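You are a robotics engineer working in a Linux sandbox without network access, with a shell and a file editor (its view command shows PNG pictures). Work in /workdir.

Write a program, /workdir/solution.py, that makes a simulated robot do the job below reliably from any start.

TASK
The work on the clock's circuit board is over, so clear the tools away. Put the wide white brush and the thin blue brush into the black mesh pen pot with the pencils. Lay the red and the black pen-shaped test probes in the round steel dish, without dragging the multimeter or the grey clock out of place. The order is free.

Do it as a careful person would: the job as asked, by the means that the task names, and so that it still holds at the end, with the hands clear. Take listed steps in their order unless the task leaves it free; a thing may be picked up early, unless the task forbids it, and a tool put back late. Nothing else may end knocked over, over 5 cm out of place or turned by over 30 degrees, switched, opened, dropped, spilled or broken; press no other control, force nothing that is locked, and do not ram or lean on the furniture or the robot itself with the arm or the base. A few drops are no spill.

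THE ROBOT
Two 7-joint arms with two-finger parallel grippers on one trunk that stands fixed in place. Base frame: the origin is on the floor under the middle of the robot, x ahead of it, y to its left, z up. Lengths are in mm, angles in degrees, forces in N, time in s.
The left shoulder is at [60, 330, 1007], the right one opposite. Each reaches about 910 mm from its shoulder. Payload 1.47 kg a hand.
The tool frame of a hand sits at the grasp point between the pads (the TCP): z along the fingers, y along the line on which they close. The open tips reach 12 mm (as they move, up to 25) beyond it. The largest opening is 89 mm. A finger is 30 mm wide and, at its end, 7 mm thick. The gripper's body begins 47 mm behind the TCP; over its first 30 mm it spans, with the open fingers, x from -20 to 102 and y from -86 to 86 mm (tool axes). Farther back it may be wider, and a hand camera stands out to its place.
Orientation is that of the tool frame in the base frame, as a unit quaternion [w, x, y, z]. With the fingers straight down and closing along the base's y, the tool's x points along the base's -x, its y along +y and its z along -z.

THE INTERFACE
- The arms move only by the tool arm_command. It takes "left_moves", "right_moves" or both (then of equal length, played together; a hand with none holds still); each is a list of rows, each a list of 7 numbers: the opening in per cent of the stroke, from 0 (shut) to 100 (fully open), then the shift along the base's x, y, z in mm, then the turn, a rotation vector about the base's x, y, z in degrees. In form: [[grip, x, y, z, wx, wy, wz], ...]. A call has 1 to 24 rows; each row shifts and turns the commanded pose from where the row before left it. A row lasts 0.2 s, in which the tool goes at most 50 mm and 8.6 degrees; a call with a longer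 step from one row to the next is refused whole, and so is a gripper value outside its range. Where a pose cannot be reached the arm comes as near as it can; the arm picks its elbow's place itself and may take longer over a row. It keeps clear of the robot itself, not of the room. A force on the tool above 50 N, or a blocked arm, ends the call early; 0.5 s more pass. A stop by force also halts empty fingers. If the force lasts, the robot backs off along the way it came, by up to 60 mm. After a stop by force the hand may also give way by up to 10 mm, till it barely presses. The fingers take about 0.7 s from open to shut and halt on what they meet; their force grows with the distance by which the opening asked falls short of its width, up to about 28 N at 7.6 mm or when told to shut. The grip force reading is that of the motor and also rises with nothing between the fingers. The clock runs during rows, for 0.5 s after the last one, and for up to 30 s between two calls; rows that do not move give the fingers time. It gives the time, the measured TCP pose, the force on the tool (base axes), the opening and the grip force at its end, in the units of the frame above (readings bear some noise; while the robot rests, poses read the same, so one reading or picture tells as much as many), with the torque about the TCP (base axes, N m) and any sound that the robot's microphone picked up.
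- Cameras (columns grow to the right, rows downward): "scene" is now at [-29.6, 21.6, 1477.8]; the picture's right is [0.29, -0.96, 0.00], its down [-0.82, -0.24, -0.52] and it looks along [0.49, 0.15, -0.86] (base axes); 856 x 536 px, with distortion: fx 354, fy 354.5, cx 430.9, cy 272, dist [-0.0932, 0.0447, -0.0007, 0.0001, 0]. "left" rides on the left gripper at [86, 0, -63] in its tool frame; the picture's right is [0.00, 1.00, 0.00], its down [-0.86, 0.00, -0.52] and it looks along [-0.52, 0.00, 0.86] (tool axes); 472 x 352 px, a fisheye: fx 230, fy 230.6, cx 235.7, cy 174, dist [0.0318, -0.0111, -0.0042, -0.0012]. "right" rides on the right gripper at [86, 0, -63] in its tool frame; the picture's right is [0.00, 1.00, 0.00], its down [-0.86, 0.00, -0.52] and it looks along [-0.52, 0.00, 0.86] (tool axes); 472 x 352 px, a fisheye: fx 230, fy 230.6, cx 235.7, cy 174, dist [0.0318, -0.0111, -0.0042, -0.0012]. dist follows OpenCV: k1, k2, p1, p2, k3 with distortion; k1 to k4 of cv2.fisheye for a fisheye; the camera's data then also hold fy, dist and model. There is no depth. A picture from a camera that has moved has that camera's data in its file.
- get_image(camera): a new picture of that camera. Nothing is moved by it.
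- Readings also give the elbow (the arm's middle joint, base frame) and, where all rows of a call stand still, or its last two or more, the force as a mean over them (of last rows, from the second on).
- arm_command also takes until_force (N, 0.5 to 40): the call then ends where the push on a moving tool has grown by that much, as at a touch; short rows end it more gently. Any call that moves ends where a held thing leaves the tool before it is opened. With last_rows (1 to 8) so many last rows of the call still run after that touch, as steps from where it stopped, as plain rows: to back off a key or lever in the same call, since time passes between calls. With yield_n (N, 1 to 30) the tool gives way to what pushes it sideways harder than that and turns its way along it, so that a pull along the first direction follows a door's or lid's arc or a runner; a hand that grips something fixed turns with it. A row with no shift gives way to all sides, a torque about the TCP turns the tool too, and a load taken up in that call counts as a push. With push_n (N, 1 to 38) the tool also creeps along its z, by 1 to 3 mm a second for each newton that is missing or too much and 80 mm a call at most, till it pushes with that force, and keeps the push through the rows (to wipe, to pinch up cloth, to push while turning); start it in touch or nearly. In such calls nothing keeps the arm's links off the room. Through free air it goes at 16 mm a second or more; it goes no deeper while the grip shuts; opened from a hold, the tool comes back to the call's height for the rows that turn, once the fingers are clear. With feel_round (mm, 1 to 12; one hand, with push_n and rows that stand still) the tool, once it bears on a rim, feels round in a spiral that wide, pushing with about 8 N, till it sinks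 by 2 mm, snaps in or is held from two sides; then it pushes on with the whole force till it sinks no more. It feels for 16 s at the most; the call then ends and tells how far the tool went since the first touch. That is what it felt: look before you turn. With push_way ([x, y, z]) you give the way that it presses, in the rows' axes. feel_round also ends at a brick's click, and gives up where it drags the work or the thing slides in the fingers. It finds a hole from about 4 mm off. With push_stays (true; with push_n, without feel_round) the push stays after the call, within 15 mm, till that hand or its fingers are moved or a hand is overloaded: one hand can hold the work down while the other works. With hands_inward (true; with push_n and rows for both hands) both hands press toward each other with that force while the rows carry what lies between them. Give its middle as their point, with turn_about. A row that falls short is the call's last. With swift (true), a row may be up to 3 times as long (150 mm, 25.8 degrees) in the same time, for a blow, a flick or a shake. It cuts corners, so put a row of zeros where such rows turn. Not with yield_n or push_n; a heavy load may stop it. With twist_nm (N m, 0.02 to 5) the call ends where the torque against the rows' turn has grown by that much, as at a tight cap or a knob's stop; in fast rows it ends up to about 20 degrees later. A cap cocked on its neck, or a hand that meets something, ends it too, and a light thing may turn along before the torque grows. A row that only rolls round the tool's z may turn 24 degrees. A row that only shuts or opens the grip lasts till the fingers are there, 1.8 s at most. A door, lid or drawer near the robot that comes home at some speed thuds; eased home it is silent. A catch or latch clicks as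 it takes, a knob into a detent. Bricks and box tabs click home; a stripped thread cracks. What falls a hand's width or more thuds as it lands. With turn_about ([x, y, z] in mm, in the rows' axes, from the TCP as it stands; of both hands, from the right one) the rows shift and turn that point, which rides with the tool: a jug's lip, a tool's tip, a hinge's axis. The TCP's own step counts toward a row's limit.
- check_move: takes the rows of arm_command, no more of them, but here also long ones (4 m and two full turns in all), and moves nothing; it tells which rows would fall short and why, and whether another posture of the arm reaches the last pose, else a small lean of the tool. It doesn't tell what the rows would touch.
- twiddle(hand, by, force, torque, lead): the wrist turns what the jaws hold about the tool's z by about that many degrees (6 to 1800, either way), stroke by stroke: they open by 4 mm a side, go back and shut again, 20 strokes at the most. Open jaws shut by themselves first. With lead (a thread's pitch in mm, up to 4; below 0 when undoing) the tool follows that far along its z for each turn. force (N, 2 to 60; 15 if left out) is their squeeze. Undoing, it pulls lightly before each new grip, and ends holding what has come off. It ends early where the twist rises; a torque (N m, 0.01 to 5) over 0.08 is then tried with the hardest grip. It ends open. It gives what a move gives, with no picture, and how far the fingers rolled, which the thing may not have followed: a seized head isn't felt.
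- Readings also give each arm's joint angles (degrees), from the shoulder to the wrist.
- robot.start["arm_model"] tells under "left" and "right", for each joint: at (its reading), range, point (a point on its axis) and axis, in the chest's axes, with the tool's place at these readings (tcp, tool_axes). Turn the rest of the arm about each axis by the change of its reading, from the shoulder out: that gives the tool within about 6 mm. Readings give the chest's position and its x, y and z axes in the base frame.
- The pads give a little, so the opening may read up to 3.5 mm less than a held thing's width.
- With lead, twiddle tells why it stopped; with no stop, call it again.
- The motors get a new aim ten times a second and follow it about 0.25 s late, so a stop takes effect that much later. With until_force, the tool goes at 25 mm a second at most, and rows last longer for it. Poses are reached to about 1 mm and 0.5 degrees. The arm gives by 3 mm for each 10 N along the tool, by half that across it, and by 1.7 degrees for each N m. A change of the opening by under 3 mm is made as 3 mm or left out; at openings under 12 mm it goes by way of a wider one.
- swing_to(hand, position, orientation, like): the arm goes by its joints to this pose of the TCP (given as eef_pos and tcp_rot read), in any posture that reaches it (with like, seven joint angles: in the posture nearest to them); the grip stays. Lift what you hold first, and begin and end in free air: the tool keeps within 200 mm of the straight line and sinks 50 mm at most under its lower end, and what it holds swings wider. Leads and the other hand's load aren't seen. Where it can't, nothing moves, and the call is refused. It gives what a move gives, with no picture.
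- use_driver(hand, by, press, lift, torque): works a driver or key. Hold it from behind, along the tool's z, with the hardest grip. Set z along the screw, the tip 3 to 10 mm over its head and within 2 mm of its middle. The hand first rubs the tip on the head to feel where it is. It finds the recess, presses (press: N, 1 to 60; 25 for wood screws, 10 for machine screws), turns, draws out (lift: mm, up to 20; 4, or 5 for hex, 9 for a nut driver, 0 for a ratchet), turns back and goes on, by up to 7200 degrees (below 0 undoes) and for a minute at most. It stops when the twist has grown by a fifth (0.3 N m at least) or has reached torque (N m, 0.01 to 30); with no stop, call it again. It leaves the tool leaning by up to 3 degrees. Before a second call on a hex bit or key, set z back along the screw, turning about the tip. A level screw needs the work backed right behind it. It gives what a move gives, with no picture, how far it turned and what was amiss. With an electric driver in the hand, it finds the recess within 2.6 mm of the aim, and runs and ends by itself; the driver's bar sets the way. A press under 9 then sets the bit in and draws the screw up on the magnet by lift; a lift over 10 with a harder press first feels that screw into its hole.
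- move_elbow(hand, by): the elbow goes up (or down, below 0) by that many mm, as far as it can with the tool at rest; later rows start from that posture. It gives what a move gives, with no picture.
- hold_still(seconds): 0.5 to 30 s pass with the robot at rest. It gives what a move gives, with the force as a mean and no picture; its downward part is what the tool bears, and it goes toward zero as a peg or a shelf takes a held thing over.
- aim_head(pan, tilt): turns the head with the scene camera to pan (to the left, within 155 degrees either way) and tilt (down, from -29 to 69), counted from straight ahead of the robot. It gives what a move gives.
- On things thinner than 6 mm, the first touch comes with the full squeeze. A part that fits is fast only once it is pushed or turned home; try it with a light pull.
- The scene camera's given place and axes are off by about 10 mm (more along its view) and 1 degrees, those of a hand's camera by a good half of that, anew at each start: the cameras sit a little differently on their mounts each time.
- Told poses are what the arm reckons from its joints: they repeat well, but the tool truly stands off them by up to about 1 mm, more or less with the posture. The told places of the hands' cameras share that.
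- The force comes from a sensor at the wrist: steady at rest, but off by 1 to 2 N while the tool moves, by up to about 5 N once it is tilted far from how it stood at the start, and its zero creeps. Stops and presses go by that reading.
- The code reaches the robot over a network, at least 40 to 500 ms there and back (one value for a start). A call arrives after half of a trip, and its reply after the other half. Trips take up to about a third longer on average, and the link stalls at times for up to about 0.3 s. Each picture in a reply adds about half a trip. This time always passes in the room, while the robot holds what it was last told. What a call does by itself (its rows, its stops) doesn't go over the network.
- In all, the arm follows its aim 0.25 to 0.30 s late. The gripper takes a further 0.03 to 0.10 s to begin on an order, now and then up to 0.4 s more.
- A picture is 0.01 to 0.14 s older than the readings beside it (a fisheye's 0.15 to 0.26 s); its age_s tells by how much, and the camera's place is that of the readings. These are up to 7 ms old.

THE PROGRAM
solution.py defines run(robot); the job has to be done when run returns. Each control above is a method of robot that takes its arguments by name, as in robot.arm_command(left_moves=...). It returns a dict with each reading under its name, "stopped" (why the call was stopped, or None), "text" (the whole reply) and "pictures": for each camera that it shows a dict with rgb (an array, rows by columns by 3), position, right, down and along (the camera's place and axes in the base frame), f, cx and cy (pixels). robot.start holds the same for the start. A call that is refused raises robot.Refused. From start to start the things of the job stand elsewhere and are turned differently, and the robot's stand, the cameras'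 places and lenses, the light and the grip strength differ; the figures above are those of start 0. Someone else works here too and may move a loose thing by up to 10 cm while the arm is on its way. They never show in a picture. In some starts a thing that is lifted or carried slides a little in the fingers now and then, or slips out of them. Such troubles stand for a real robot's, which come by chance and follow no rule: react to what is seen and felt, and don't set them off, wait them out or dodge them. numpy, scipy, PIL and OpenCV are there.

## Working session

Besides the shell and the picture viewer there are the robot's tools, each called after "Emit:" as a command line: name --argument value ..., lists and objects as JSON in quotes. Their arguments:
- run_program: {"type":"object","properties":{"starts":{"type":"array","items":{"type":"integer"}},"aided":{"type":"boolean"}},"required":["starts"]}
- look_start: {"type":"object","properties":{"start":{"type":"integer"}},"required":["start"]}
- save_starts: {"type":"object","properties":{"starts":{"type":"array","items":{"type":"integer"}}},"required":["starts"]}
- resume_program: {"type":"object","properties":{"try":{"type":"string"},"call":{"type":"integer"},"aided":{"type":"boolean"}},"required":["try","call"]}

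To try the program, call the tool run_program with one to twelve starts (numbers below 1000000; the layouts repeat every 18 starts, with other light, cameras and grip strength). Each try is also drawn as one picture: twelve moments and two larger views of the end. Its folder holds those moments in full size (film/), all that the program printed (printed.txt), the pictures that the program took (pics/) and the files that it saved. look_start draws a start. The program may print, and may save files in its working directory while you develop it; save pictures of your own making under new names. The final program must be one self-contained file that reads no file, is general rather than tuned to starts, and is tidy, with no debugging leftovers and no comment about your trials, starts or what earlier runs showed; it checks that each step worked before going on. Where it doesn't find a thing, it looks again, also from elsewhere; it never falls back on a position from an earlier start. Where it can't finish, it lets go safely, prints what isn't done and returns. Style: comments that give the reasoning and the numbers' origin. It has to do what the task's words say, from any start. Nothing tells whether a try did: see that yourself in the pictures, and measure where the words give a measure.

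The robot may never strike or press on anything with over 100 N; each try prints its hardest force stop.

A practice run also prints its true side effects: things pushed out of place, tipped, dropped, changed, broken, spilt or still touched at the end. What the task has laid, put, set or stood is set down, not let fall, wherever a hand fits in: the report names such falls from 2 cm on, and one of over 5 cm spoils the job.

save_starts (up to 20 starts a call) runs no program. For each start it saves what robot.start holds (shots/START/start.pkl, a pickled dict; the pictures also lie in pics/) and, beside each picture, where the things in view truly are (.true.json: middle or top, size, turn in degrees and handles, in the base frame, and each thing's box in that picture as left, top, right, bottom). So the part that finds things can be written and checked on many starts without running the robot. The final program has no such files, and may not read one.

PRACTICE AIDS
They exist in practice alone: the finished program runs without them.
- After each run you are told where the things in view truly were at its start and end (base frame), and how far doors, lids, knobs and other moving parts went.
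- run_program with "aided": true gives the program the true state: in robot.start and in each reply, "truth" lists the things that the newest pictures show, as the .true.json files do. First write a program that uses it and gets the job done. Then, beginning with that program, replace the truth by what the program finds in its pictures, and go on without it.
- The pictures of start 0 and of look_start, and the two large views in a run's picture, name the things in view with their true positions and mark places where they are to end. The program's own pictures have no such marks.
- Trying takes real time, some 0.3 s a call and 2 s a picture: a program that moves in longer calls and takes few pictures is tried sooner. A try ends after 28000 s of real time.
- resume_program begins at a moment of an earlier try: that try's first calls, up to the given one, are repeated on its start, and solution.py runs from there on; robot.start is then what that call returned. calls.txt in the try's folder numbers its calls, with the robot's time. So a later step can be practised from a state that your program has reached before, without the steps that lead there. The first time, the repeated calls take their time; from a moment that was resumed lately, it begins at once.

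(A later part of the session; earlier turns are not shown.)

View /workdir/v/a.png

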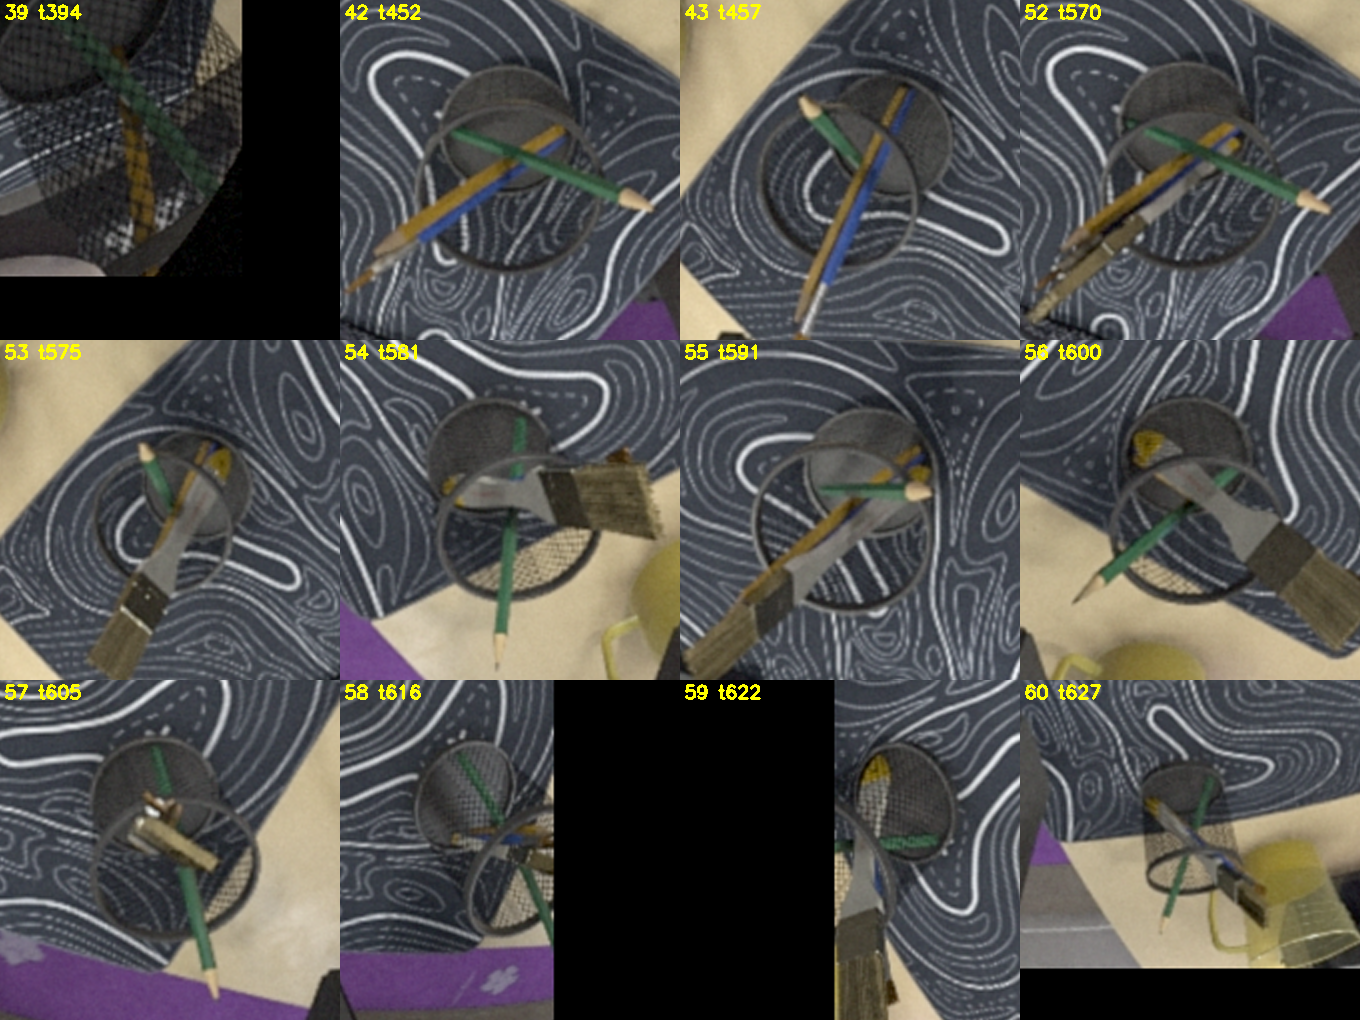

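```bash
cd /workdir && ls && wc -l src/*.py && cat src/g_job.py
```

```text
build.py
dev
mont.py
pics
runs
shots
show.py
solution.py
src
start0
tab.py
v
  157 src/a_head.py
  209 src/b_view.py
  271 src/c_find.py
  196 src/d_arm.py
  121 src/e_desk.py
  285 src/f_plan.py
  518 src/g_job.py
 1757 total
# ---------------------------------------------------------------------------------- the job

# The first look over the desk: (camera's place, heading, tilt of the hand). The hand turns a lot
# between the views, which is what lets the camera's mount be told from the mat's height.
SURVEY = {"right": [((500, -60, 1090), -40, 10), ((600, -110, 1070), -100, 28), ((720, -130, 1070), -170, 31),
                    ((660, 40, 1040), -150, 22), ((540, -70, 1070), -200, 20), ((580, -300, 1060), -270, -4)],
          "left": [((510, 330, 1080), 40, 10), ((620, 460, 1030), 110, 25), ((760, 480, 1020), 190, 31),
                   ((700, 280, 1020), 170, 25), ((560, 260, 1030), 100, 20), ((620, 540, 1040), 265, -4)]}
SURVEYED = {"right": (-350, 250), "left": (50, 680)}
REST = {"right": ((450, -340, 1150), -180, 10), "left": ((450, 400, 1150), 180, 10)}
# Camera places for a close look, the best first: (radius round the spot, shift toward the shoulder,
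# height), and for watching the pot from the side: (distance, height).
CLOSE_VIEWS = ((110, 0, 250), (120, 0, 300), (110, 60, 270), (120, 40, 350), (70, 120, 320))
SIDE_VIEWS = ((240, 350), (280, 390), (210, 450))
ROUGH_FLOOR = 750.0     # a desk's usual height; the calibration starts from it


class Job:
    def __init__(self, robot):
        self.arms = {side: Arm(robot, side) for side in ("right", "left")}
        self.desk = Desk(ROUGH_FLOOR)
        self.planners = {side: Planner(arm, self.other(arm), self.desk) for side, arm in self.arms.items()}
        self.recent = None      # (spot, views) of the last look round, till something is handled
        self.origin = None      # where the tool in the hand lay, as a goal for putting it back
        self.watching = False   # whether the idle hand's camera is on the pot
        self.done = set()       # the tools that have been seen in their places

    def other(self, arm):
        return self.arms["left" if arm.side == "right" else "right"]

    # ------------------------------------------------------------------ moving

    def posture(self, arm, camera, bearing, tilt):
        """The joints that bring the camera to a place, with the hand so turned and tilted from straight down."""
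        tool = turn(UP, bearing) @ turn(np.array([0, 1.0, 0]), tilt) @ np.diag([-1.0, 1, -1])
        return arm.chain.inverse((camera - tool @ CAMERA_AT)[None], tool[None])[0][0]

    def go(self, arm, joints):
        """Take the empty hand to a posture."""
        if np.abs(joints - arm.joints).max() < 2:
            return
        way = self.planners[arm.side].route(arm.joints, joints, arm.gap)
        if way is None:
            arm.withdraw(60)
            way = self.planners[arm.side].route(arm.joints, joints, arm.gap)
        if way is None:
            raise Setback(f"no clear way for the {arm.side} arm")
        arched = np.abs(way - np.linspace(way[0], way[-1], len(way))).max() > 1
        stops = sorted({len(way) // 5, len(way) * 4 // 5, len(way) - 1}) if arched else [len(way) - 1]
        for last, stop in zip([0] + stops, stops):
            if stop > last and not arm.swing(way[stop]):
                arm.follow(list(zip(*arm.chain.forward(way[last + 1:stop + 1])[:2])), 40, 8)

    def carry(self, arm, way):
        """Take the hand with its load gently along a way."""
        poses = list(zip(*arm.chain.forward(way[1:])[:2]))
        if arm.can_follow(poses):
            arm.follow(poses, 30, 6)
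        elif not all(arm.swing(joints) for joints in way[::-5][::-1]):
            raise Setback("the robot refused the way")

    def rest(self, arm):
        self.go(arm, self.posture(arm, *REST[arm.side]))

    def take_turn(self, arm):
        """Only one arm works at a time."""
        self.rest(self.other(arm))
        return self.planners[arm.side]

    # ------------------------------------------------------------------ looking

    def learn_colours(self, arm, views, floor):
        arm.palette = Palette(views, grid(np.arange(490, 800, 3), np.arange(-260, 580, 3), floor).reshape(-1, 3))
        for view in views:
            view.classify(arm.palette)

    def calibrate_camera(self, arm):
        """Look over the arm's half of the desk, twice if need be; returns the views and the mat's height."""
        views, cells = [], (np.arange(380.0, 920), np.arange(*SURVEYED[arm.side], 1.0))
        arm.jaws(89)
        for offset in ((0, 0, 0), (-35, 20, 15)):
            for camera, bearing, tilt in SURVEY[arm.side]:
                if arm.swing(self.posture(arm, np.add(camera, offset), bearing, tilt)):
                    views.append(arm.look())
            self.learn_colours(arm, views, ROUGH_FLOOR)
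            arm.mount, floor, error = calibrate(views, *cells, ROUGH_FLOOR)
            if error < 1.2:     # about one pixel on the mat
                break
        arm.swing(self.posture(arm, *REST[arm.side]))
        if error > 3:
            raise Setback(f"the {arm.side} camera's views of the desk do not agree")
        self.learn_colours(arm, views, floor)
        return views, floor

    def survey(self):
        """Calibrate both cameras, map the desk and note where everything is."""
        desk, views, floors = self.desk, {}, {}
        for side, arm in self.arms.items():
            views[side], floors[side] = self.calibrate_camera(arm)
        if abs(floors["left"] - floors["right"]) > 6:
            raise Setback("the two cameras do not agree on the desk's height")
        desk.floor = (floors["left"] + floors["right"]) / 2
        for side, ys in (("right", desk.ys[desk.ys < 170]), ("left", desk.ys[desk.ys >= 170])):
            desk.map_clutter(views[side], desk.xs, ys)
        desk.find_edges()
        for shape, handling in HANDLING.items():
            low, high = SURVEYED[handling.side]
            middle = np.array([desk.front + 200, (low + high) / 2])
            self.find_home(handling.home, views[handling.side], middle, 300)
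            self.find_stick(shape, views[handling.side], middle, 300)

    def find_home(self, home, views, spot, reach):
        """Look for the pot or the dish within reach of a spot; tells whether it is there."""
        desk, (xs, ys) = self.desk, self.desk.window(spot, reach, 6)
        score, place = (find_pot if home == "pot" else find_dish)(views, desk.floor, xs[xs > desk.front], ys)
        if score < (0.25 if home == "pot" else 0.35):       # half of what a clear view gives
            return False
        setattr(desk, home, place)
        desk.field = None
        if home == "dish":
            for view in views:
                view.mark_dish(place)
        elif len(views) > 1:
            for pencil in PENCILS:
                stick = find_standing(pencil, views, place)
                if stick.score > pencil.least:
                    desk.sticks[pencil] = stick
        return True

    def find_stick(self, shape, views, spot, reach, last=None):
        """Look for a tool within reach of a spot, in and on its container, and where it last was."""
        desk, home = self.desk, HANDLING[shape].home
        found = [find_lying(shape, views, desk.mat, desk.bears, *desk.window(spot, reach))]
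        if home == "pot" and desk.pot is not None:
            raised = find_raised(shape, views, desk.mat, desk.pot)
            touching = norm(raised.line()[:, :2] - desk.pot[:2]).min() < POT_RADIUS + 15
            found += [find_standing(shape, views, desk.pot)] + [raised] * int(touching)
        if home == "dish" and desk.dish is not None:
            inside = [find_lying(shape, views, desk.bowl, desk.bears, *desk.window(desk.dish, DISH_FLOOR_RADIUS))]
            if last and desk.over_dish(last.centre):
                inside.append(find_rolled(last, views, desk.bowl, desk.bears))
            found = ([stick for stick in found if not desk.over_dish(stick.centre)]
                     + [stick for stick in inside if desk.over_dish(stick.centre)])
        found = [stick for stick in found
                 if stick.score > (HANDLING[shape].faint if self.is_home(stick) else shape.least)]
        if not found:
            return None

        def likelihood(stick):
            """A thing is moved by 10 cm at the most, so a find farther off counts less."""
            strayed = ramp(norm(stick.centre - last.centre), 110, 250) if last else 0
            return stick.score * (1.25 if self.is_home(stick) else 1) * (1 - 0.3 * strayed)
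        desk.sticks[shape] = max(found, key=likelihood)
        return desk.sticks[shape]

    def look_round(self, spot, aside=0):
        """Three views of a spot, with aside from other sides than usual. Containers near it are found anew."""
        if self.recent and not aside and norm(self.recent[0] - spot[:2]) < 60:
            return self.recent[1]
        desk, arm = self.desk, self.arms["left" if spot[1] > self.desk.right + 480 else "right"]
        planner, views = self.take_turn(arm), []
        target = np.r_[spot[:2], desk.floor + 25]
        inward = unit((arm.chain.points[0] - target) * [1, 1, 0])
        for bearing in np.array([105, 0, -105]) + aside:
            places = [target + turn(UP, bearing) @ inward * radius + inward * pull + UP * height
                      for radius, pull, height in CLOSE_VIEWS]
            joints = planner.viewpoint(target, places)
            if joints is not None:
                self.go(arm, joints)
                if arm.gap < 80:
                    arm.jaws(89)
                views.append(arm.look())
        if len(views) < 2:
            raise Setback("no viewpoint within reach")
        for home in ("pot", "dish"):
            place = getattr(desk, home)
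            if place is not None and norm(place[:2] - spot[:2]) < 220:
                self.find_home(home, views, place, 130)
        self.recent = spot[:2], views
        return views

    def search(self, near):
        """Spots with their views: where a thing last was, twice, then all the mat, the nearest parts first."""
        desk = self.desk
        spots = [np.array([desk.front + 190, y]) for y in np.linspace(desk.right + 130, desk.left - 130, 4)]
        if near is not None:
            spots.sort(key=lambda spot: norm(spot - near[:2]))
            for aside in (0, -52):
                yield near[:2], self.look_round(near, aside)
        for spot in spots:
            yield spot, self.look_round(spot)

    def locate(self, shape):
        """A fresh, close view of a tool, and of the clutter round it."""
        last = self.desk.sticks.pop(shape, None)
        for spot, views in self.search(last and last.centre):
            stick = self.find_stick(shape, views, spot, 250, last)
            if stick and norm(stick.centre[:2] - self.recent[0]) > 90:
                views = self.look_round(stick.centre)
                stick = self.find_stick(shape, views, stick.centre, 150, last)
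            if stick:
                self.desk.map_clutter(views, *self.desk.window(stick.centre, 170), without=stick)
                return stick
        self.desk.sticks.pop(shape, None)
        return None

    def locate_home(self, home):
        for spot, views in self.search(getattr(self.desk, home)):
            if self.find_home(home, views, spot, 200):
                return
        raise Setback(f"the {home} was not found")

    def is_home(self, stick):
        """A probe lies well inside the dish; a brush stands low in the pot and comes out through its rim."""
        desk, (foot, top) = self.desk, sorted(stick.line()[[0, -1]], key=lambda end: end[2])
        if HANDLING[stick.shape].home == "dish":
            return (desk.dish is not None and norm(stick.centre[:2] - desk.dish[:2]) < 42
                    and foot[2] < desk.floor + DISH_HEIGHT)
        if desk.pot is None or top[2] < desk.floor + POT_HEIGHT + 15:
            return False
        at_rim = foot + (top - foot) * (desk.floor + POT_HEIGHT - foot[2]) / (top[2] - foot[2])
        # The foot is seen worst, so it gets more leeway.
        return (foot[2] < desk.floor + 30 and norm(foot[:2] - desk.pot[:2]) < POT_RADIUS + 8
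                and norm(at_rim[:2] - desk.pot[:2]) < POT_RADIUS + 2)

    def watch(self, arm):
        """Up to two views by the idle hand of the pot and of the brush that hangs above it."""
        watcher, pot = self.other(arm), self.desk.pot
        views, taken = [], []
        watcher.jaws(89)
        # A brush swivels about the line on which the fingers close, so that is the best line of sight.
        for bearing in sorted(np.arange(30.0, 181, 15), key=lambda bearing: -abs(heading(bearing) @ arm.tool[:, 1])):
            hidden = heading(bearing) @ arm.tool[:, 2] <= -0.6      # behind the hand that holds the brush
            if len(views) < 2 and not hidden and all(abs(bearing - other) > 35 for other in taken):
                places = [pot + heading(bearing) * out + UP * height for out, height in SIDE_VIEWS]
                joints = self.planners[watcher.side].viewpoint(pot + UP * 120, places)
                if joints is not None:
                    self.go(watcher, joints)
                    views.append(watcher.look())
                    taken.append(bearing)
        return views

    def see_in_hand(self, arm, views):
        """Measure how the stick sits between the pads, where it can only have swivelled and slid."""
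        stick, closing, pads = arm.held_stick(), arm.tool[:, 1], arm.position + 18 * arm.tool[:, 2]
        shape, best = replace(stick.shape, wide=tuple(closing)), np.zeros(3)
        # Swivel, slide along its line and shift across it: first roughly, then finely.
        for ranges in ((np.arange(-45, 46, 2), np.arange(-30, 31, 10), (-4, 0, 4)),
                       (np.arange(-2, 2.1, 0.5), (0,), np.arange(-3, 4)), ((0,), np.arange(-40, 41, 2), (0,))):
            changes = best + np.array(list(product(*ranges)))
            swivel = turn(closing, changes[:, 0])
            axes = swivel @ stick.axis
            centres = (pads + swivel @ (stick.centre - pads) + changes[:, 1:2] * axes
                       + changes[:, 2:] * np.cross(closing, stick.axis))
            scores, cover = stick_scores(shape, views, centres, axes)
            # The sum of what is seen counts: the mean would gain by hiding the handle's faint end.
            # A change has to better that sum by some per cent for each centimetre or ten degrees.
            i = np.argmax(scores * np.maximum(cover, 0.5 * len(views)) * (1 - np.abs(changes) @ [0.004, 0.004, 0.015]))
            best = changes[i]
        if scores[i] > 0.4 * shape.least:
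            arm.hold(Stick(stick.shape, centres[i], axes[i]))

    # ------------------------------------------------------------------ handling

    def goals(self, planner, stick, home):
        """Places in the pot, in the dish, on the mat, or back where the stick was taken from."""
        if home == "mat":
            return planner.on_mat(stick)
        if home == "back":
            return [self.origin] + planner.on_mat(stick)
        return planner.in_pot(stick.shape) if home == "pot" else planner.in_dish(stick)

    def choose_grip(self, planner, stick, home, span, shunned):
        """The grip that is best together with the placing that it allows, or None."""
        goals, grips = self.goals(planner, stick, home), []
        # A narrow opening has to be aimed better, so it is only taken where a wide one has no room.
        for spare, cost in ((SPARE, 0), (SPARE / 2, 25)):
            if not grips or grips[0].cost > cost:
                grips += planner.grips(stick, span, HANDLING[stick.shape].width + spare, cost)
                grips = sorted((grip for grip in grips if all(norm(grip.position - p) > 7 for p in shunned)),
                               key=lambda grip: grip.cost)
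        best = None, np.inf
        # The hand can face either way along the stick, which leads to quite different placings.
        for facing in (1, -1):
            for grip in [grip for grip in grips if facing * grip.tool[:, 0] @ stick.axis > 0][:2] if goals else []:
                plan = planner.placing(in_tool(stick, grip.position, grip.tool), goals, grip.above, grip.gap)
                if plan and grip.cost + plan[0].cost < best[1]:
                    best = grip, grip.cost + plan[0].cost
        return best[0]

    def put_away(self, stick, shunned):
        """Take a tool to its container, or first to a better place on the mat if it lies awkwardly."""
        shape, handling = stick.shape, HANDLING[stick.shape]
        if getattr(self.desk, handling.home) is None:
            self.locate_home(handling.home)
            return
        arm, home = self.arms[handling.side], handling.home
        grip = self.choose_grip(self.take_turn(arm), stick, home, handling.span, shunned)
        cost = grip.cost if grip else np.inf
        if cost > 160:      # a second handling has its own risks, so it has to be clearly better
            span = (-0.7 * shape.half_length, 0, handling.span[2])
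            for helper in (arm, self.other(arm)):
                aside = self.choose_grip(self.take_turn(helper), stick, "mat", span, shunned)
                if aside and aside.cost + 130 < cost:
                    arm, home, grip = helper, "mat", aside
                    break
        if grip is None:
            shunned.clear()
            raise Setback(f"no way to take the {shape.name}")
        self.take_turn(arm)
        self.recent = None
        shunned.append(grip.position)       # if this grip fails, the next attempt takes another
        self.pick_up(arm, stick, grip)
        shunned.pop()
        self.put_down(arm, home)

    def pick_up(self, arm, stick, grip):
        """Go down round the tool, close the fingers and lift it."""
        shape, handling, desk = stick.shape, HANDLING[stick.shape], self.desk
        relative = frame(stick.axis, UP).T
        offset, tool = relative @ (grip.position - stick.centre), relative @ grip.tool
        arm.jaws(grip.gap)
        self.go(arm, grip.above)
        # Look on the way down, twice: the thing may have been moved since it was found. The second
        # time the fingers hide and shade much of it, so less of its score is asked for.
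        for height, share_seen in ((20, 0.55), (6, 0.2)):
            stick = self.see_again(arm, stick, share_seen)
            position = stick.centre + frame(stick.axis, UP) @ offset
            position[2] = grip.position[2]
            arm.follow([(np.r_[position[:2], arm.position[2]], frame(stick.axis, UP) @ tool)])
            if arm.feel(position + UP * height, 3, 5):
                raise Setback(f"something is in the way to the {shape.name}")
        # Thin things are only held if the tips reach the ground, so that is felt for.
        low = stick.at((position - stick.centre) @ stick.axis)[2] - desk.ground(position) < 14
        if arm.feel(position - UP * (6 if low else 0), 2, 2):
            if arm.position[2] > position[2] + 6:
                raise Setback(f"something is in the way to the {shape.name}")
            stick.centre[2] += min(0.0, arm.position[2] - position[2])
            if low and handling.home == "dish" and not desk.over_dish(stick.centre):
                self.comb(arm, stick)
            if low:
                arm.press()
        arm.jaws(0)
        if not EMPTY < arm.gap < handling.width + 6:
            arm.jaws(grip.gap)
            raise Setback(f"the fingers missed the {shape.name}")
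        overhang = 0.2 * shortfall(stick.centre[0] - desk.front, 45)
        self.origin = stick.centre, stick.axis, arm.tool[:, 2], grip.approach, overhang
        arm.hold(stick)
        # The pads centre the stick and line it up.
        arm.held.centre[1] = arm.held.axis[1] = 0
        arm.held.axis = unit(arm.held.axis)
        # A lead may be caught under the meter and would tow it. The leads run to the desk's front
        # edge, so once a probe is above the clutter, it goes toward that edge as it rises.
        slack = np.clip(arm.position[0] - desk.front - 100, 0, 45) if handling.home == "dish" else 0
        lifts = [UP * CLUTTER_HEIGHT] + [grip.approach - [slack, 0, 0]] * (not desk.over_dish(stick.centre))
        arm.follow([(arm.position + lift, arm.tool) for lift in lifts], 15)

    def comb(self, arm, stick):
        """Run the open fingers along a probe and past its rear end, and come back.

        That pushes off a lead that lies across the probe. It would otherwise hook on the fingers
        and tow the meter, with too little force to be felt.
        """
        start = arm.position
        way = start + 3 * UP - np.outer(np.arange(0, (start - stick.at(-68.0)) @ stick.axis + 4, 4), stick.axis)
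        way = way[:self.planners[arm.side].clear_steps(way, stick.shape)]
        if len(way) > 3 and arm.can_follow([(way[-1], arm.tool)]):
            arm.follow([(way[0], arm.tool)])
            arm.feel(way[-1], 3, 5)
            arm.follow([(way[0], arm.tool), (start, arm.tool)], 8)

    def see_again(self, arm, stick, share_seen):
        """The stick as the hand that is over it sees it, which is best across its length."""
        view = arm.look()
        if self.desk.over_dish(stick.centre):
            view.mark_dish(self.desk.dish)
        seen = refine(stick, [view], [unit(np.cross(UP, stick.axis))], 2.5)
        aligned = Stick(stick.shape, seen.at((stick.centre - seen.centre) @ seen.axis), seen.axis, stick.score)
        if (seen.score < max(share_seen * stick.score, 0.5 * stick.shape.least)
                or aligned.apart(stick) > 12 or aligned.apart(seen) > 22):
            raise Setback(f"the {stick.shape.name} is not where it was")
        return aligned

    def put_down(self, arm, home):
        """Bring what the hand holds above its place, look, lower it by touch, and let go."""
        shape, gap, shunned = arm.held.shape, arm.gap + SPARE, []
        try:
            for attempt in range(5):
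                pose = self.hover(arm, home, gap, shunned)
                # A touch well above the place is a rim or a pencil. If it keeps coming, the tool has
                # turned in the fingers and one end is down already. In the dish, a probe may as well
                # rest on the other one and on the leads.
                if self.lower(arm, pose, home, max((10, 10, 18, 25, 35)[attempt], 18 * (home == "dish"))):
                    break
                shunned.append(pose.position)
                arm.follow([(pose.position + pose.approach, pose.tool)], 15)
            else:
                raise Setback(f"the {shape.name} did not go into its place")
        finally:
            self.desk.sticks[shape] = arm.held_stick() if arm.held else Stick(shape, arm.position, UP)
        # A brush that leans on a pad can hook on it and be lifted out, or topple in behind it and
        # tow the pot. So the fingers open as far as there is room, and again once above the pencils.
        way_out = arm.position + np.outer(np.linspace(0, 48, 5), unit(pose.approach))
        for stage in (0, 2):
            gap = self.planners[arm.side].widest(way_out[stage:], shape, gap) if home == "pot" else gap
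            arm.jaws(gap)
            arm.follow([(way_out[stage + 2], arm.tool)], 12)
        arm.withdraw(30)

    def hover(self, arm, home, gap, shunned):
        """Get above the place; each look from there may call for another pose. Returns the last."""
        planner, looked = self.planners[arm.side], False
        for look_again in (home in ("pot", "dish"),) * 2 + (False,):
            goals = self.goals(planner, arm.held_stick(), home)
            plan = goals and planner.placing(arm.held, goals, arm.joints, gap, shunned, stay=1.0 if looked else 0.0)
            near = plan and (norm(plan[0].position + plan[0].approach - arm.position) < 40
                             and angle_between(plan[0].tool, arm.tool) < 25)
            if near:
                arm.follow([(plan[0].position + plan[0].approach, plan[0].tool)], 15)
            else:
                if looked:      # the watching arm may be in the way
                    self.rest(self.other(arm))
                    self.watching = False
                    plan = goals and planner.placing(arm.held, goals, arm.joints, gap, shunned)
                if not plan:
                    raise Setback(f"no way to put the {arm.held.shape.name} in its place")
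                self.carry(arm, plan[1])
            if (looked and near) or not look_again:
                return plan[0]
            self.look_before_placing(arm, home)
            looked = True

    def look_before_placing(self, arm, home):
        """Find the container once more, and see how the tool sits in the fingers."""
        desk, before = self.desk, getattr(self.desk, home)
        views = self.watch(arm) if home == "pot" else [arm.look()]
        self.watching = home == "pot" and bool(views)
        if views and not self.find_home(home, views, before, 130):
            raise Setback(f"the {home} is not where it was")
        for shape, stick in desk.sticks.items():
            if shape in HANDLING and HANDLING[shape].home == home and norm(stick.centre[:2] - before[:2]) < 60:
                stick.centre = stick.centre + getattr(desk, home) - before
        if self.watching:
            self.see_in_hand(arm, views)

    def lower(self, arm, pose, home, tolerance):
        """Go down till the tool rests; tells whether that happened where it should."""
        way_down = -unit(pose.approach)
        if not arm.can_follow([(pose.position, pose.tool)]):
            return False
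        if not arm.feel(pose.position - 14 * way_down, 2, 4) and not arm.feel(pose.position + 15 * way_down, 1.5, 2):
            return False
        if (pose.position - arm.position) @ way_down > tolerance:
            return False
        if home == "pot" and self.watching:
            # The pot's floor feels just like the mat, so only a look tells that the pot is still there.
            return mat_showing([self.other(arm).look()], self.desk.pot[None])[0] < 0.15
        return True

    def recover(self):
        """Get both hands empty and clear of the desk."""
        self.recent = None
        for arm in self.arms.values():
            if arm.held:
                try:
                    self.rest(self.other(arm))
                    self.put_down(arm, "back")
                except Setback as setback:
                    print(f"Setback: {setback}.")
            if arm.held:
                arm.feel(np.r_[arm.position[:2], self.desk.floor], 2, 4)
            if arm.grip == 0:       # the fingers may still have hold of a lead
                arm.jaws(arm.gap + SPARE)
            if arm.position[2] < self.desk.floor + 180:
                arm.withdraw(self.desk.floor + 180 - arm.position[2])

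    def attempt(self, step, *arguments):
        """Do a step; if it fails, say why and get the hands free."""
        try:
            return step(*arguments)
        except Setback as setback:
            print(f"Setback: {setback}.")
        try:
            self.recover()
        except Setback as setback:
            print(f"Setback: {setback}.")

    def attend_to(self, shape, shunned):
        """Look where a tool is, and handle it unless it is in its place; tells whether it was seen."""
        stick = self.locate(shape)
        if stick and self.is_home(stick):
            self.done.add(shape)
        elif stick:
            # Whatever shares its container may be disturbed, and is looked at again afterwards.
            self.done -= {other for other in HANDLING if HANDLING[other].home == HANDLING[shape].home}
            self.put_away(stick, shunned)
        return stick is not None

    def work(self):
        """Go on till every tool has been seen in its place, or has had its share of attempts."""
        self.survey()
        shunned, attempts = {shape: [] for shape in HANDLING}, dict.fromkeys(HANDLING, 9)
        while waiting := [shape for shape in HANDLING if shape not in self.done and attempts[shape] > 0]:
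            shape = waiting[0]
            seen = self.attempt(self.attend_to, shape, shunned[shape])
            # A search of the whole mat that found nothing is made twice at the most.
            attempts[shape] -= 0 if shape in self.done else 5 if seen is False else 1


def run(robot):
    job = Job(robot)
    job.attempt(job.work)
    for arm in job.arms.values():
        job.attempt(job.rest, arm)
    for shape, handling in HANDLING.items():
        if shape not in job.done:
            print(f"Not done: the {shape.name} is not in the {handling.home}.")
```

```bash
cd /workdir && cp -r src dev/src_038 && cat src/a_head.py src/b_view.py
```

```text
"""Clear the tools away: both brushes into the pen pot, both test probes into the steel dish.

The hand cameras survey the desk and calibrate themselves on the pattern of its mat. Each tool is
then found, gripped, checked in the hand, set down by touch and looked at again; whatever is not
where it belongs afterwards is taken up anew. Lengths are in mm, angles in degrees, forces in N.
"""
from dataclasses import dataclass, replace
from functools import lru_cache
from itertools import combinations, product

import cv2
import numpy as np
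from scipy.ndimage import distance_transform_edt, map_coordinates
from scipy.optimize import least_squares
from scipy.spatial.transform import Rotation

UP = np.array([0.0, 0.0, 1.0])
CAMERA_AT = np.array([86.0, 0.0, -63.0])    # in the tool frame, from the robot's description

# The two containers, measured in the pictures; heights count from the mat.
POT_RADIUS, POT_HEIGHT, POT_FLOOR = 40.0, 96.0, 4.0
DISH_RADIUS, DISH_HEIGHT, DISH_FLOOR_RADIUS, DISH_FLOOR = 75.5, 41.0, 56.0, 14.0
MAT_WIDTH = 900.0
CLUTTER_HEIGHT = 44.0                       # clock, mouse, meter and keyboard are all lower


@dataclass(frozen=True)
class Shape:
    """A long thin thing. Places along it count from its middle toward its tip or bristles."""
    name: str
    half_length: float
    half_width: float
    half_height: float
    parts: tuple        # (from, to, half width, colour), the main part first
    gaps: tuple         # (from, to, colour): that colour must have ended here
    least: float        # the score from which it counts as seen
    telling: tuple = ()     # the parts without which something else may pass for it
    wide: tuple = ()        # the direction in which it is widest, if it may be seen edge on


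# Sizes as measured in the pictures.
RED_PROBE = Shape("red probe", 56, 6.5, 5.5,
                  ((-44, 22, 4.7, "red"), (-58, -46, 3, "red"), (24, 37, 3.2, "red"), (-72, -62, 1.5, "red"),
                   (40, 55, 0.7, "glint")), ((41, 58, "red"),), 0.35)
BLACK_PROBE = Shape("black probe", 56, 6.5, 5.5,
                    ((-44, 22, 4.5, "black"), (-58, -46, 2.8, "black"), (24, 38, 3, "black"), (40, 55, 1, "black"),
                     (40, 55, 0.7, "glint")), ((58, 70, "black"), (-58, -44, "glint")), 0.36)
BLUE_BRUSH = Shape("blue brush", 84, 3.5, 3, ((-83, 45, 2.6, "blue"), (73, 83, 2.5, "yellow")),
                   ((-100, -86, "blue"), (48, 62, "blue")), 0.4)
WHITE_BRUSH = Shape("white brush", 89, 13.5, 4,
                    ((-63, -15, 9, "white"), (-15, 20, 7, "white"), (20, 32, 12, "white"),
                     (-85, -66, 7, "yellow"), (57, 88, 13, "yellow")),
                    ((-101, -90, "yellow"), (-63, -52, "yellow"), (91, 101, "yellow")), 0.42, (4,))
PENCILS = (Shape("yellow pencil", 76, 4, 4, ((-70, 70, 3.5, "yellow"),), (), 0.2),
           Shape("green pencil", 76, 4, 4, ((-70, 60, 3.5, "green"),), (), 0.2))


@dataclass
class Stick:
    """Where such a thing is: its middle and the unit vector toward its tip."""
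    shape: Shape
    centre: np.ndarray
    axis: np.ndarray
    score: float = 0.0

    def at(self, along):
        return self.centre + np.multiply.outer(along, self.axis)

    def line(self, step=4.0):
        half = self.shape.half_length
        return self.at(np.linspace(-half, half, int(2 * half / step) + 1))

    def distance(self, points):
        half = self.shape.half_length
        return norm(points - self.at(np.clip((points - self.centre) @ self.axis, -half, half)))

    def apart(self, other):
        """How far the ends of the two lie from each other, at the worse end."""
        return norm(self.line()[[0, -1]] - other.line()[[0, -1]]).max()


def norm(v):
    return np.linalg.norm(v, axis=-1)


def unit(v):
    return v / (norm(v)[..., None] + 1e-9)


def heading(degrees):
    a = np.radians(degrees)
    return np.stack([np.cos(a), np.sin(a), np.zeros_like(a)], -1)


def turn(axis, degrees):
    return Rotation.from_rotvec(np.multiply.outer(degrees, axis), degrees=True).as_matrix()


def angle_between(a, b):
    """The angle of the turn from one orientation to the other."""
    return np.degrees(np.arccos(np.clip(((a * b).sum((-2, -1)) - 1) / 2, -1, 1)))


def frame(z, x):
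    """The orientation with this z axis whose x axis is nearest to the given one."""
    z = unit(z)
    y = unit(np.cross(z, x))
    return np.stack([np.cross(y, z), y, z], -1)


def grid(xs, ys, z):
    return np.stack(np.broadcast_arrays(xs[:, None], ys[None, :], z), -1).astype(float)


def ramp(value, low, high):
    return np.clip((value - low) / (high - low), 0, 1)


def blur(image, sigma):
    return cv2.GaussianBlur(image, (0, 0), sigma)


def mean_seen(values, axis, unseen=0.0):
    """The mean over what is in view (not NaN), or the given value where nothing is."""
    count = np.isfinite(values).sum(axis)
    return np.where(count > 0, np.nansum(values, axis) / np.maximum(count, 1), unseen)


def tip_reach(gap):
    """How far the finger tips stand out beyond the TCP; measured by touching the desk."""
    return float(np.interp(gap, [0, 12, 25, 40, 60, 89], [24.3, 24.8, 25, 24, 21, 12]))


def hand_boxes(gap):
    """The hand as boxes (low corner, high corner) in the tool frame, from side views of it."""
    half, tip = gap / 2, tip_reach(gap)
    finger = [(half, half + 8, tip - 10, tip), (half, half + 13, tip - 43, tip - 10),
              (half, half + 26, tip - 52, tip - 43), (half, half + 39, tip - 61, tip - 52),
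              (0, min(half + 52, 88), -58, tip - 61)]
    boxes = [((-15, min(s * a, s * b), low), (15, max(s * a, s * b), high))
             for a, b, low, high in finger for s in (1, -1)]
    boxes += [((-22, -55, -78), (38, 55, -47)), ((-42, -55, -250), (42, 55, -78)),
              ((38, -18, -104), (110, 18, -50))]
    return np.array(boxes, float)


@lru_cache(maxsize=None)
def hand_points(gap):
    """Points all over the hand's surface, closer together on the fingers."""
    points = []
    for low, high in hand_boxes(gap):
        counts = np.ceil((high - low) / (5 if high[2] > -40 else 12)).astype(int) + 1
        box = np.array(list(product(*map(np.linspace, low, high, counts))))
        points.append(box[((box == low) | (box == high)).any(1)])
    return np.vstack(points)


# ---------------------------------------------------------------------------------- pictures

class View:
    """One picture of a hand camera, with a map per colour of how well each pixel fits it."""

    def __init__(self, picture, tcp, tool, gap):
        self.picture, self.tcp, self.tool, self.gap = picture, tcp, tool, gap
        self.rgb = picture["rgb"].astype(np.float32)
        self.maps = {}
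        self.remount(np.zeros(6))

    def remount(self, mount):
        """Correct the told place of the camera by a shift and a turn in its own axes."""
        told = np.array([self.picture[k] for k in ("right", "down", "along")])
        self.position = self.picture["position"] + mount[:3] @ told
        self.axes = Rotation.from_rotvec(mount[3:6], degrees=True).as_matrix() @ told

    def project(self, points):
        p = self.picture
        x = ((points - self.position) @ self.axes.T).astype(np.float32)
        r = np.hypot(x[..., 0], x[..., 1]) + 1e-6
        angle = np.minimum(np.arctan2(r, x[..., 2]), 1.6)
        scale = angle * np.polyval(np.float32([*p["dist"][3::-1], 1]), angle * angle) / r
        return x[..., :2] * scale[..., None] * np.float32([p["f"], p["fy"]]) + np.float32([p["cx"], p["cy"]])

    def on_plane(self, pixels, z):
        p = self.picture
        lens = np.array([[p["f"], 0, p["cx"]], [0, p["fy"], p["cy"]], [0, 0, 1]])
        xy = cv2.fisheye.undistortPoints(pixels.reshape(-1, 1, 2).astype(float), lens, np.array(p["dist"], float))
        rays = np.c_[xy[:, 0], np.ones(len(xy))] @ self.axes
        return self.position + rays * ((z - self.position[2]) / rays[:, 2:])

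    def usable(self):
        """1 where the picture shows the room, NaN on the own hand and on the lens's dim rim."""
        rows, columns = self.rgb.shape[:2]
        hidden = np.zeros((rows, columns), np.uint8)
        steps = np.array(list(product(np.linspace(0, 1, 4), repeat=3)))
        for low, high in hand_boxes(self.gap)[:-2]:
            pixels = self.project(self.tcp + (low + steps * (high - low)) @ self.tool.T)
            cv2.fillConvexPoly(hidden, cv2.convexHull(pixels.astype(np.int32)), 1)
        hidden = cv2.dilate(hidden, np.ones((9, 9), np.uint8))
        v, u = np.ogrid[:rows, :columns]
        rim = np.hypot(u - self.picture["cx"], v - self.picture["cy"]) > 1.03 * self.picture["f"]
        return np.where((hidden > 0) | rim, np.nan, 1).astype(np.float32)

    def read(self, image, points):
        """The image's values where the points appear, NaN outside of it."""
        pixels = self.project(points).reshape(-1, 2)
        padded = np.resize(pixels, (len(pixels) // 1024 + 1, 1024, 2))
        values = cv2.remap(image, padded, None, cv2.INTER_LINEAR, borderValue=(np.nan,) * 4)
        return values.reshape(-1, *image.shape[2:])[:len(pixels)].reshape(points.shape[:-1] + image.shape[2:])

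    def sample(self, colour, points):
        return self.read(self.maps[colour], points)

    def tones(self, gains):
        """Brightness, brightness without the mat's thin white lines, and excess of blue."""
        rgb = blur(self.rgb * gains, 0.9)
        light = rgb.mean(2)
        ground = blur(cv2.morphologyEx(light, cv2.MORPH_OPEN, np.ones((7, 7))), 1.0)
        return light, ground, rgb[..., 2] - rgb[..., :2].mean(2)

    def classify(self, palette):
        """Colours are judged against the mat's, which takes out the light and the colour cast."""
        r, g, b = np.log(blur(self.rgb * palette.gains, 0.6) + 4).transpose(2, 0, 1)
        light, ground, blue = self.tones(palette.gains)
        usable = self.usable()
        # Black plastic is as dark as the mat, but has only half of its blue tinge: 0 on the mat
        # and on its lines, about 1 on the plastic, 2 on anything plain grey or white.
        dull = (palette.tinge(light, ground) - blue) / (0.11 * ground + 1)
        spots = self.read(np.dstack([ground, dull]) * usable[..., None], palette.spots)
        matlike = np.abs(spots[:, 1]) < 0.5
        level = np.median(spots[matlike, 0]) if matlike.sum() > 300 else palette.level
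        # Each ramp runs from about what the mat shows to about what the things of that colour show.
        maps = {"red": ramp(r - g, 0.3, 0.7) * ramp(r - b, 0.2, 0.5),
                "blue": ramp(b - r, 0.42, 0.75) * ramp(g - r, 0.0, 0.12),
                "yellow": ramp(g - b, 0.12, 0.35) * ramp(r - g, -0.05, 0.03) * ramp(r - g, 0.75, 0.55),
                "green": ramp(g - r, 0.12, 0.35) * ramp(g - b, -0.05, 0.05),
                "white": (ramp(light / level, 1.0, 1.8) * ramp(np.abs(r - b - 0.08), 0.3, 0.18)
                          * np.maximum(ramp(dull, 0.8, 1.4), ramp(light / level, 2.8, 3.4))),
                "glint": ramp(light / (ground + 1), 1.1, 1.8),
                "dull": np.clip(dull, -0.5, 1.5),
                "not mat": np.clip(dull, -0.5, 1.2),
                "light": np.log(blur(self.rgb.mean(2), 0.6) + 10)}
        coloured = np.maximum.reduce([maps[c] for c in ("red", "yellow", "green")])
        maps["black"] = maps["not mat"] * (1 - coloured) * ramp(ground / level, 2.8, 2.0)
        maps["dark"] = maps["not mat"] * ramp(light / level, 3.0, 1.8)
        maps["mat"] = blur(ramp(np.abs(dull), 0.7, 0.3) * ramp(ground / level, 1.9, 1.5), 1.0)
        # A lead is red, or a thin black line that is neither one of the mat's nor a red thing's fringe.
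        line = (np.clip(maps["black"], 0, 1) * ramp(light / (ground + 1), 1.35, 1.1)
                * (1 - cv2.dilate(maps["red"], np.ones((5, 5)))))
        maps["lead"] = np.maximum(cv2.morphologyEx(line, cv2.MORPH_TOPHAT, np.ones((9, 9))), 0.6 * maps["red"])
        self.maps = {name: (image * usable).astype(np.float32) for name, image in maps.items()}

    def without(self, stick, margin, colour, value):
        """A colour's map in which a stick, if one is given, and a margin round it have this value."""
        image = self.maps[colour].copy()
        if stick:
            ends = self.project(stick.line()[[0, -1]]).round().astype(int).tolist()
            width = 2 * (stick.shape.half_width + margin) * self.picture["f"] / norm(stick.centre - self.position)
            cv2.line(image, *ends, value, int(width) + 1)
        return image

    def disc(self, centre, radius):
        """The pixels that a level disc covers."""
        outline = self.project(centre + radius * heading(np.arange(0, 360, 10.0)))
        return cv2.fillPoly(np.zeros(self.rgb.shape[:2], np.uint8), [outline.astype(np.int32)], 1) > 0

    def mark_dish(self, dish):
        """On steel the black probe is told by being darker than what is round it, not by its tinge."""
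        light = np.log(blur(self.rgb.max(2), 0.8) + 10)
        size = 2 * int(11 * self.picture["f"] / norm(dish - self.position)) + 3
        # Opening takes the highlight off the probe, closing then takes the probe off the steel.
        light = cv2.morphologyEx(light, cv2.MORPH_OPEN, np.ones((5, 5)))
        steel = cv2.morphologyEx(light, cv2.MORPH_CLOSE, cv2.getStructuringElement(cv2.MORPH_ELLIPSE, (size, size)))
        dark = ramp(steel - light, 0.08, 0.4) * (1 - self.maps["red"])
        # The dish's wall is a dark band itself, so nothing is concluded there.
        whole = self.disc(dish + UP * DISH_HEIGHT, DISH_RADIUS + 3) | self.disc(dish, DISH_FLOOR_RADIUS + 6)
        floor = (self.disc(dish + UP * DISH_FLOOR, DISH_FLOOR_RADIUS - 2)
                 & self.disc(dish + UP * DISH_HEIGHT, DISH_RADIUS - 3))
        self.maps["black"][whole] = self.maps["not mat"][whole] = np.where(floor, dark, np.nan)[whole]


class Palette:
    """How the mat looks to one camera, learnt from the desk's middle, most of which it covers."""

    def __init__(self, views, spots):
        self.spots = spots
        seen = np.vstack([v.read(blur(v.rgb, 1.5) * v.usable()[..., None], spots) for v in views])
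        seen = seen[np.isfinite(seen[:, 1])]
        dark = seen[seen[:, 1] < np.percentile(seen[:, 1], 60)]
        chroma = np.log((dark[:, ::2] + 1) / (dark[:, 1:2] + 1))
        # Among the dark things the mat is the bluer cluster.
        blueness = chroma[:, 1] - chroma[:, 0]
        middle = np.median(chroma[blueness > np.percentile(blueness, 55)], 0)
        for _ in range(5):
            middle = chroma[norm(chroma - middle) < 0.05].mean(0)
        # With the mat's log(R/G) at -0.08 and its log(B/G) at 0.19, white things come out white.
        self.gains = np.exp([-0.08 - middle[0], 0, 0.19 - middle[1]]).astype(np.float32)
        tones = np.vstack([v.read(np.dstack(v.tones(self.gains)) * v.usable()[..., None], spots) for v in views])
        light, ground, blue = tones[np.isfinite(tones[:, 0])].T
        self.level = np.median(ground[np.abs(blue / (ground + 1) - 0.25) < 0.05])
        self.weights = np.array([0.24, 0.1, 0.0])
        for width in (0.07, 0.05, 0.05):
            mat = (np.abs(blue - self.tinge(light, ground)) < width * (ground + 5)) & (ground < 1.5 * self.level)
            terms = np.c_[ground, light - ground, np.ones_like(light)]
            self.weights = np.linalg.lstsq(terms[mat], blue[mat], rcond=None)[0]

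    def tinge(self, light, ground):
        """The excess of blue that the mat would have at this brightness."""
        a, b, c = self.weights.astype(np.float32)
        return a * ground + b * (light - ground) + c


def match_patches(views, plane, reach):
    """Pixel pairs that show the same bit of the mat, found on views laid flat onto the plane."""
    half, flat, pairs = 20, [], []
    for view in views:
        grey = view.read(np.log(view.rgb.mean(2) + 20) * view.usable(), plane)
        steep = norm(plane - view.position) < 1.6 * (view.position[2] - plane[0, 0, 2])
        good = (np.isfinite(grey) & steep).astype(np.uint8)
        grey = np.nan_to_num(grey, nan=np.nanmean(grey))
        good = cv2.erode(good, np.ones((2 * half + 1,) * 2, np.uint8), borderValue=0)
        # The keyboard has more corners than the mat, and its keys would pass for the plane.
        good[cv2.blur(np.nan_to_num(view.sample("mat", plane)), (2 * half + 1,) * 2) < 0.6] = 0
        good[:half + reach] = good[-half - reach - 1:] = good[:, :half + reach] = good[:, -half - reach - 1:] = 0
        flat.append((blur(grey, 0.8) - blur(grey, 4), good))
    for i, j in combinations(range(len(views)), 2):
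        corners = cv2.goodFeaturesToTrack(flat[i][0], 80, 0.01, 18, mask=flat[i][1] & flat[j][1], blockSize=15)
        found = []
        for u, v in [] if corners is None else corners[:, 0].astype(int):
            wide = half + reach
            fit = cv2.matchTemplate(flat[j][0][v - wide:v + wide + 1, u - wide:u + wide + 1],
                                    flat[i][0][v - half:v + half + 1, u - half:u + half + 1], cv2.TM_CCOEFF_NORMED)
            _, best, _, (du, dv) = cv2.minMaxLoc(fit)
            if best > 0.7 and 0 < min(du, dv) and max(du, dv) < 2 * reach:
                peak = [d - reach + (a - c) / (2 * (a - 2 * b + c) - 1e-9)
                        for d, (a, b, c) in ((dv, fit[dv - 1:dv + 2, du]), (du, fit[dv, du - 1:du + 2]))]
                found.append((plane[v, u], plane[v, u] + [*peak, 0]))
        if found:
            here, there = np.array(found).transpose(1, 0, 2)
            pairs.append((views[i], views[i].project(here), views[j], views[j].project(there)))
    return pairs


def calibrate(views, xs, ys, floor):
    """The camera's mount and the mat's height at which all views agree on the mat's pattern.

    Returns both, and the median disagreement that is left (infinite with too few matches).
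    """
    def errors(x):
        for view in views:
            view.remount(x)
        apart = [(a.on_plane(pa, x[6]) - b.on_plane(pb, x[6]))[:, :2].ravel() for a, pa, b, pb in pairs]
        # The mount is off by some 5 mm, more along the view, and half a degree, as the description has it.
        return np.concatenate(apart + [x[:3] / [5, 5, 10], x[3:6] / 0.5])

    x = np.r_[np.zeros(6), floor]
    # Each round starts from a better fit, so it searches less far and trusts its matches more.
    for reach, noise in ((32, 1.5), (12, 1.0), (6, 0.6)):
        for view in views:
            view.remount(x)
        pairs = match_patches(views, grid(xs, ys, x[6]), reach)
        if sum(len(pair[1]) for pair in pairs) < 25:
            return np.zeros(6), floor, np.inf
        x = least_squares(errors, x, loss="cauchy", f_scale=noise).x
    return x[:6], x[6], np.median(norm(errors(x)[:-6].reshape(-1, 2)))
```

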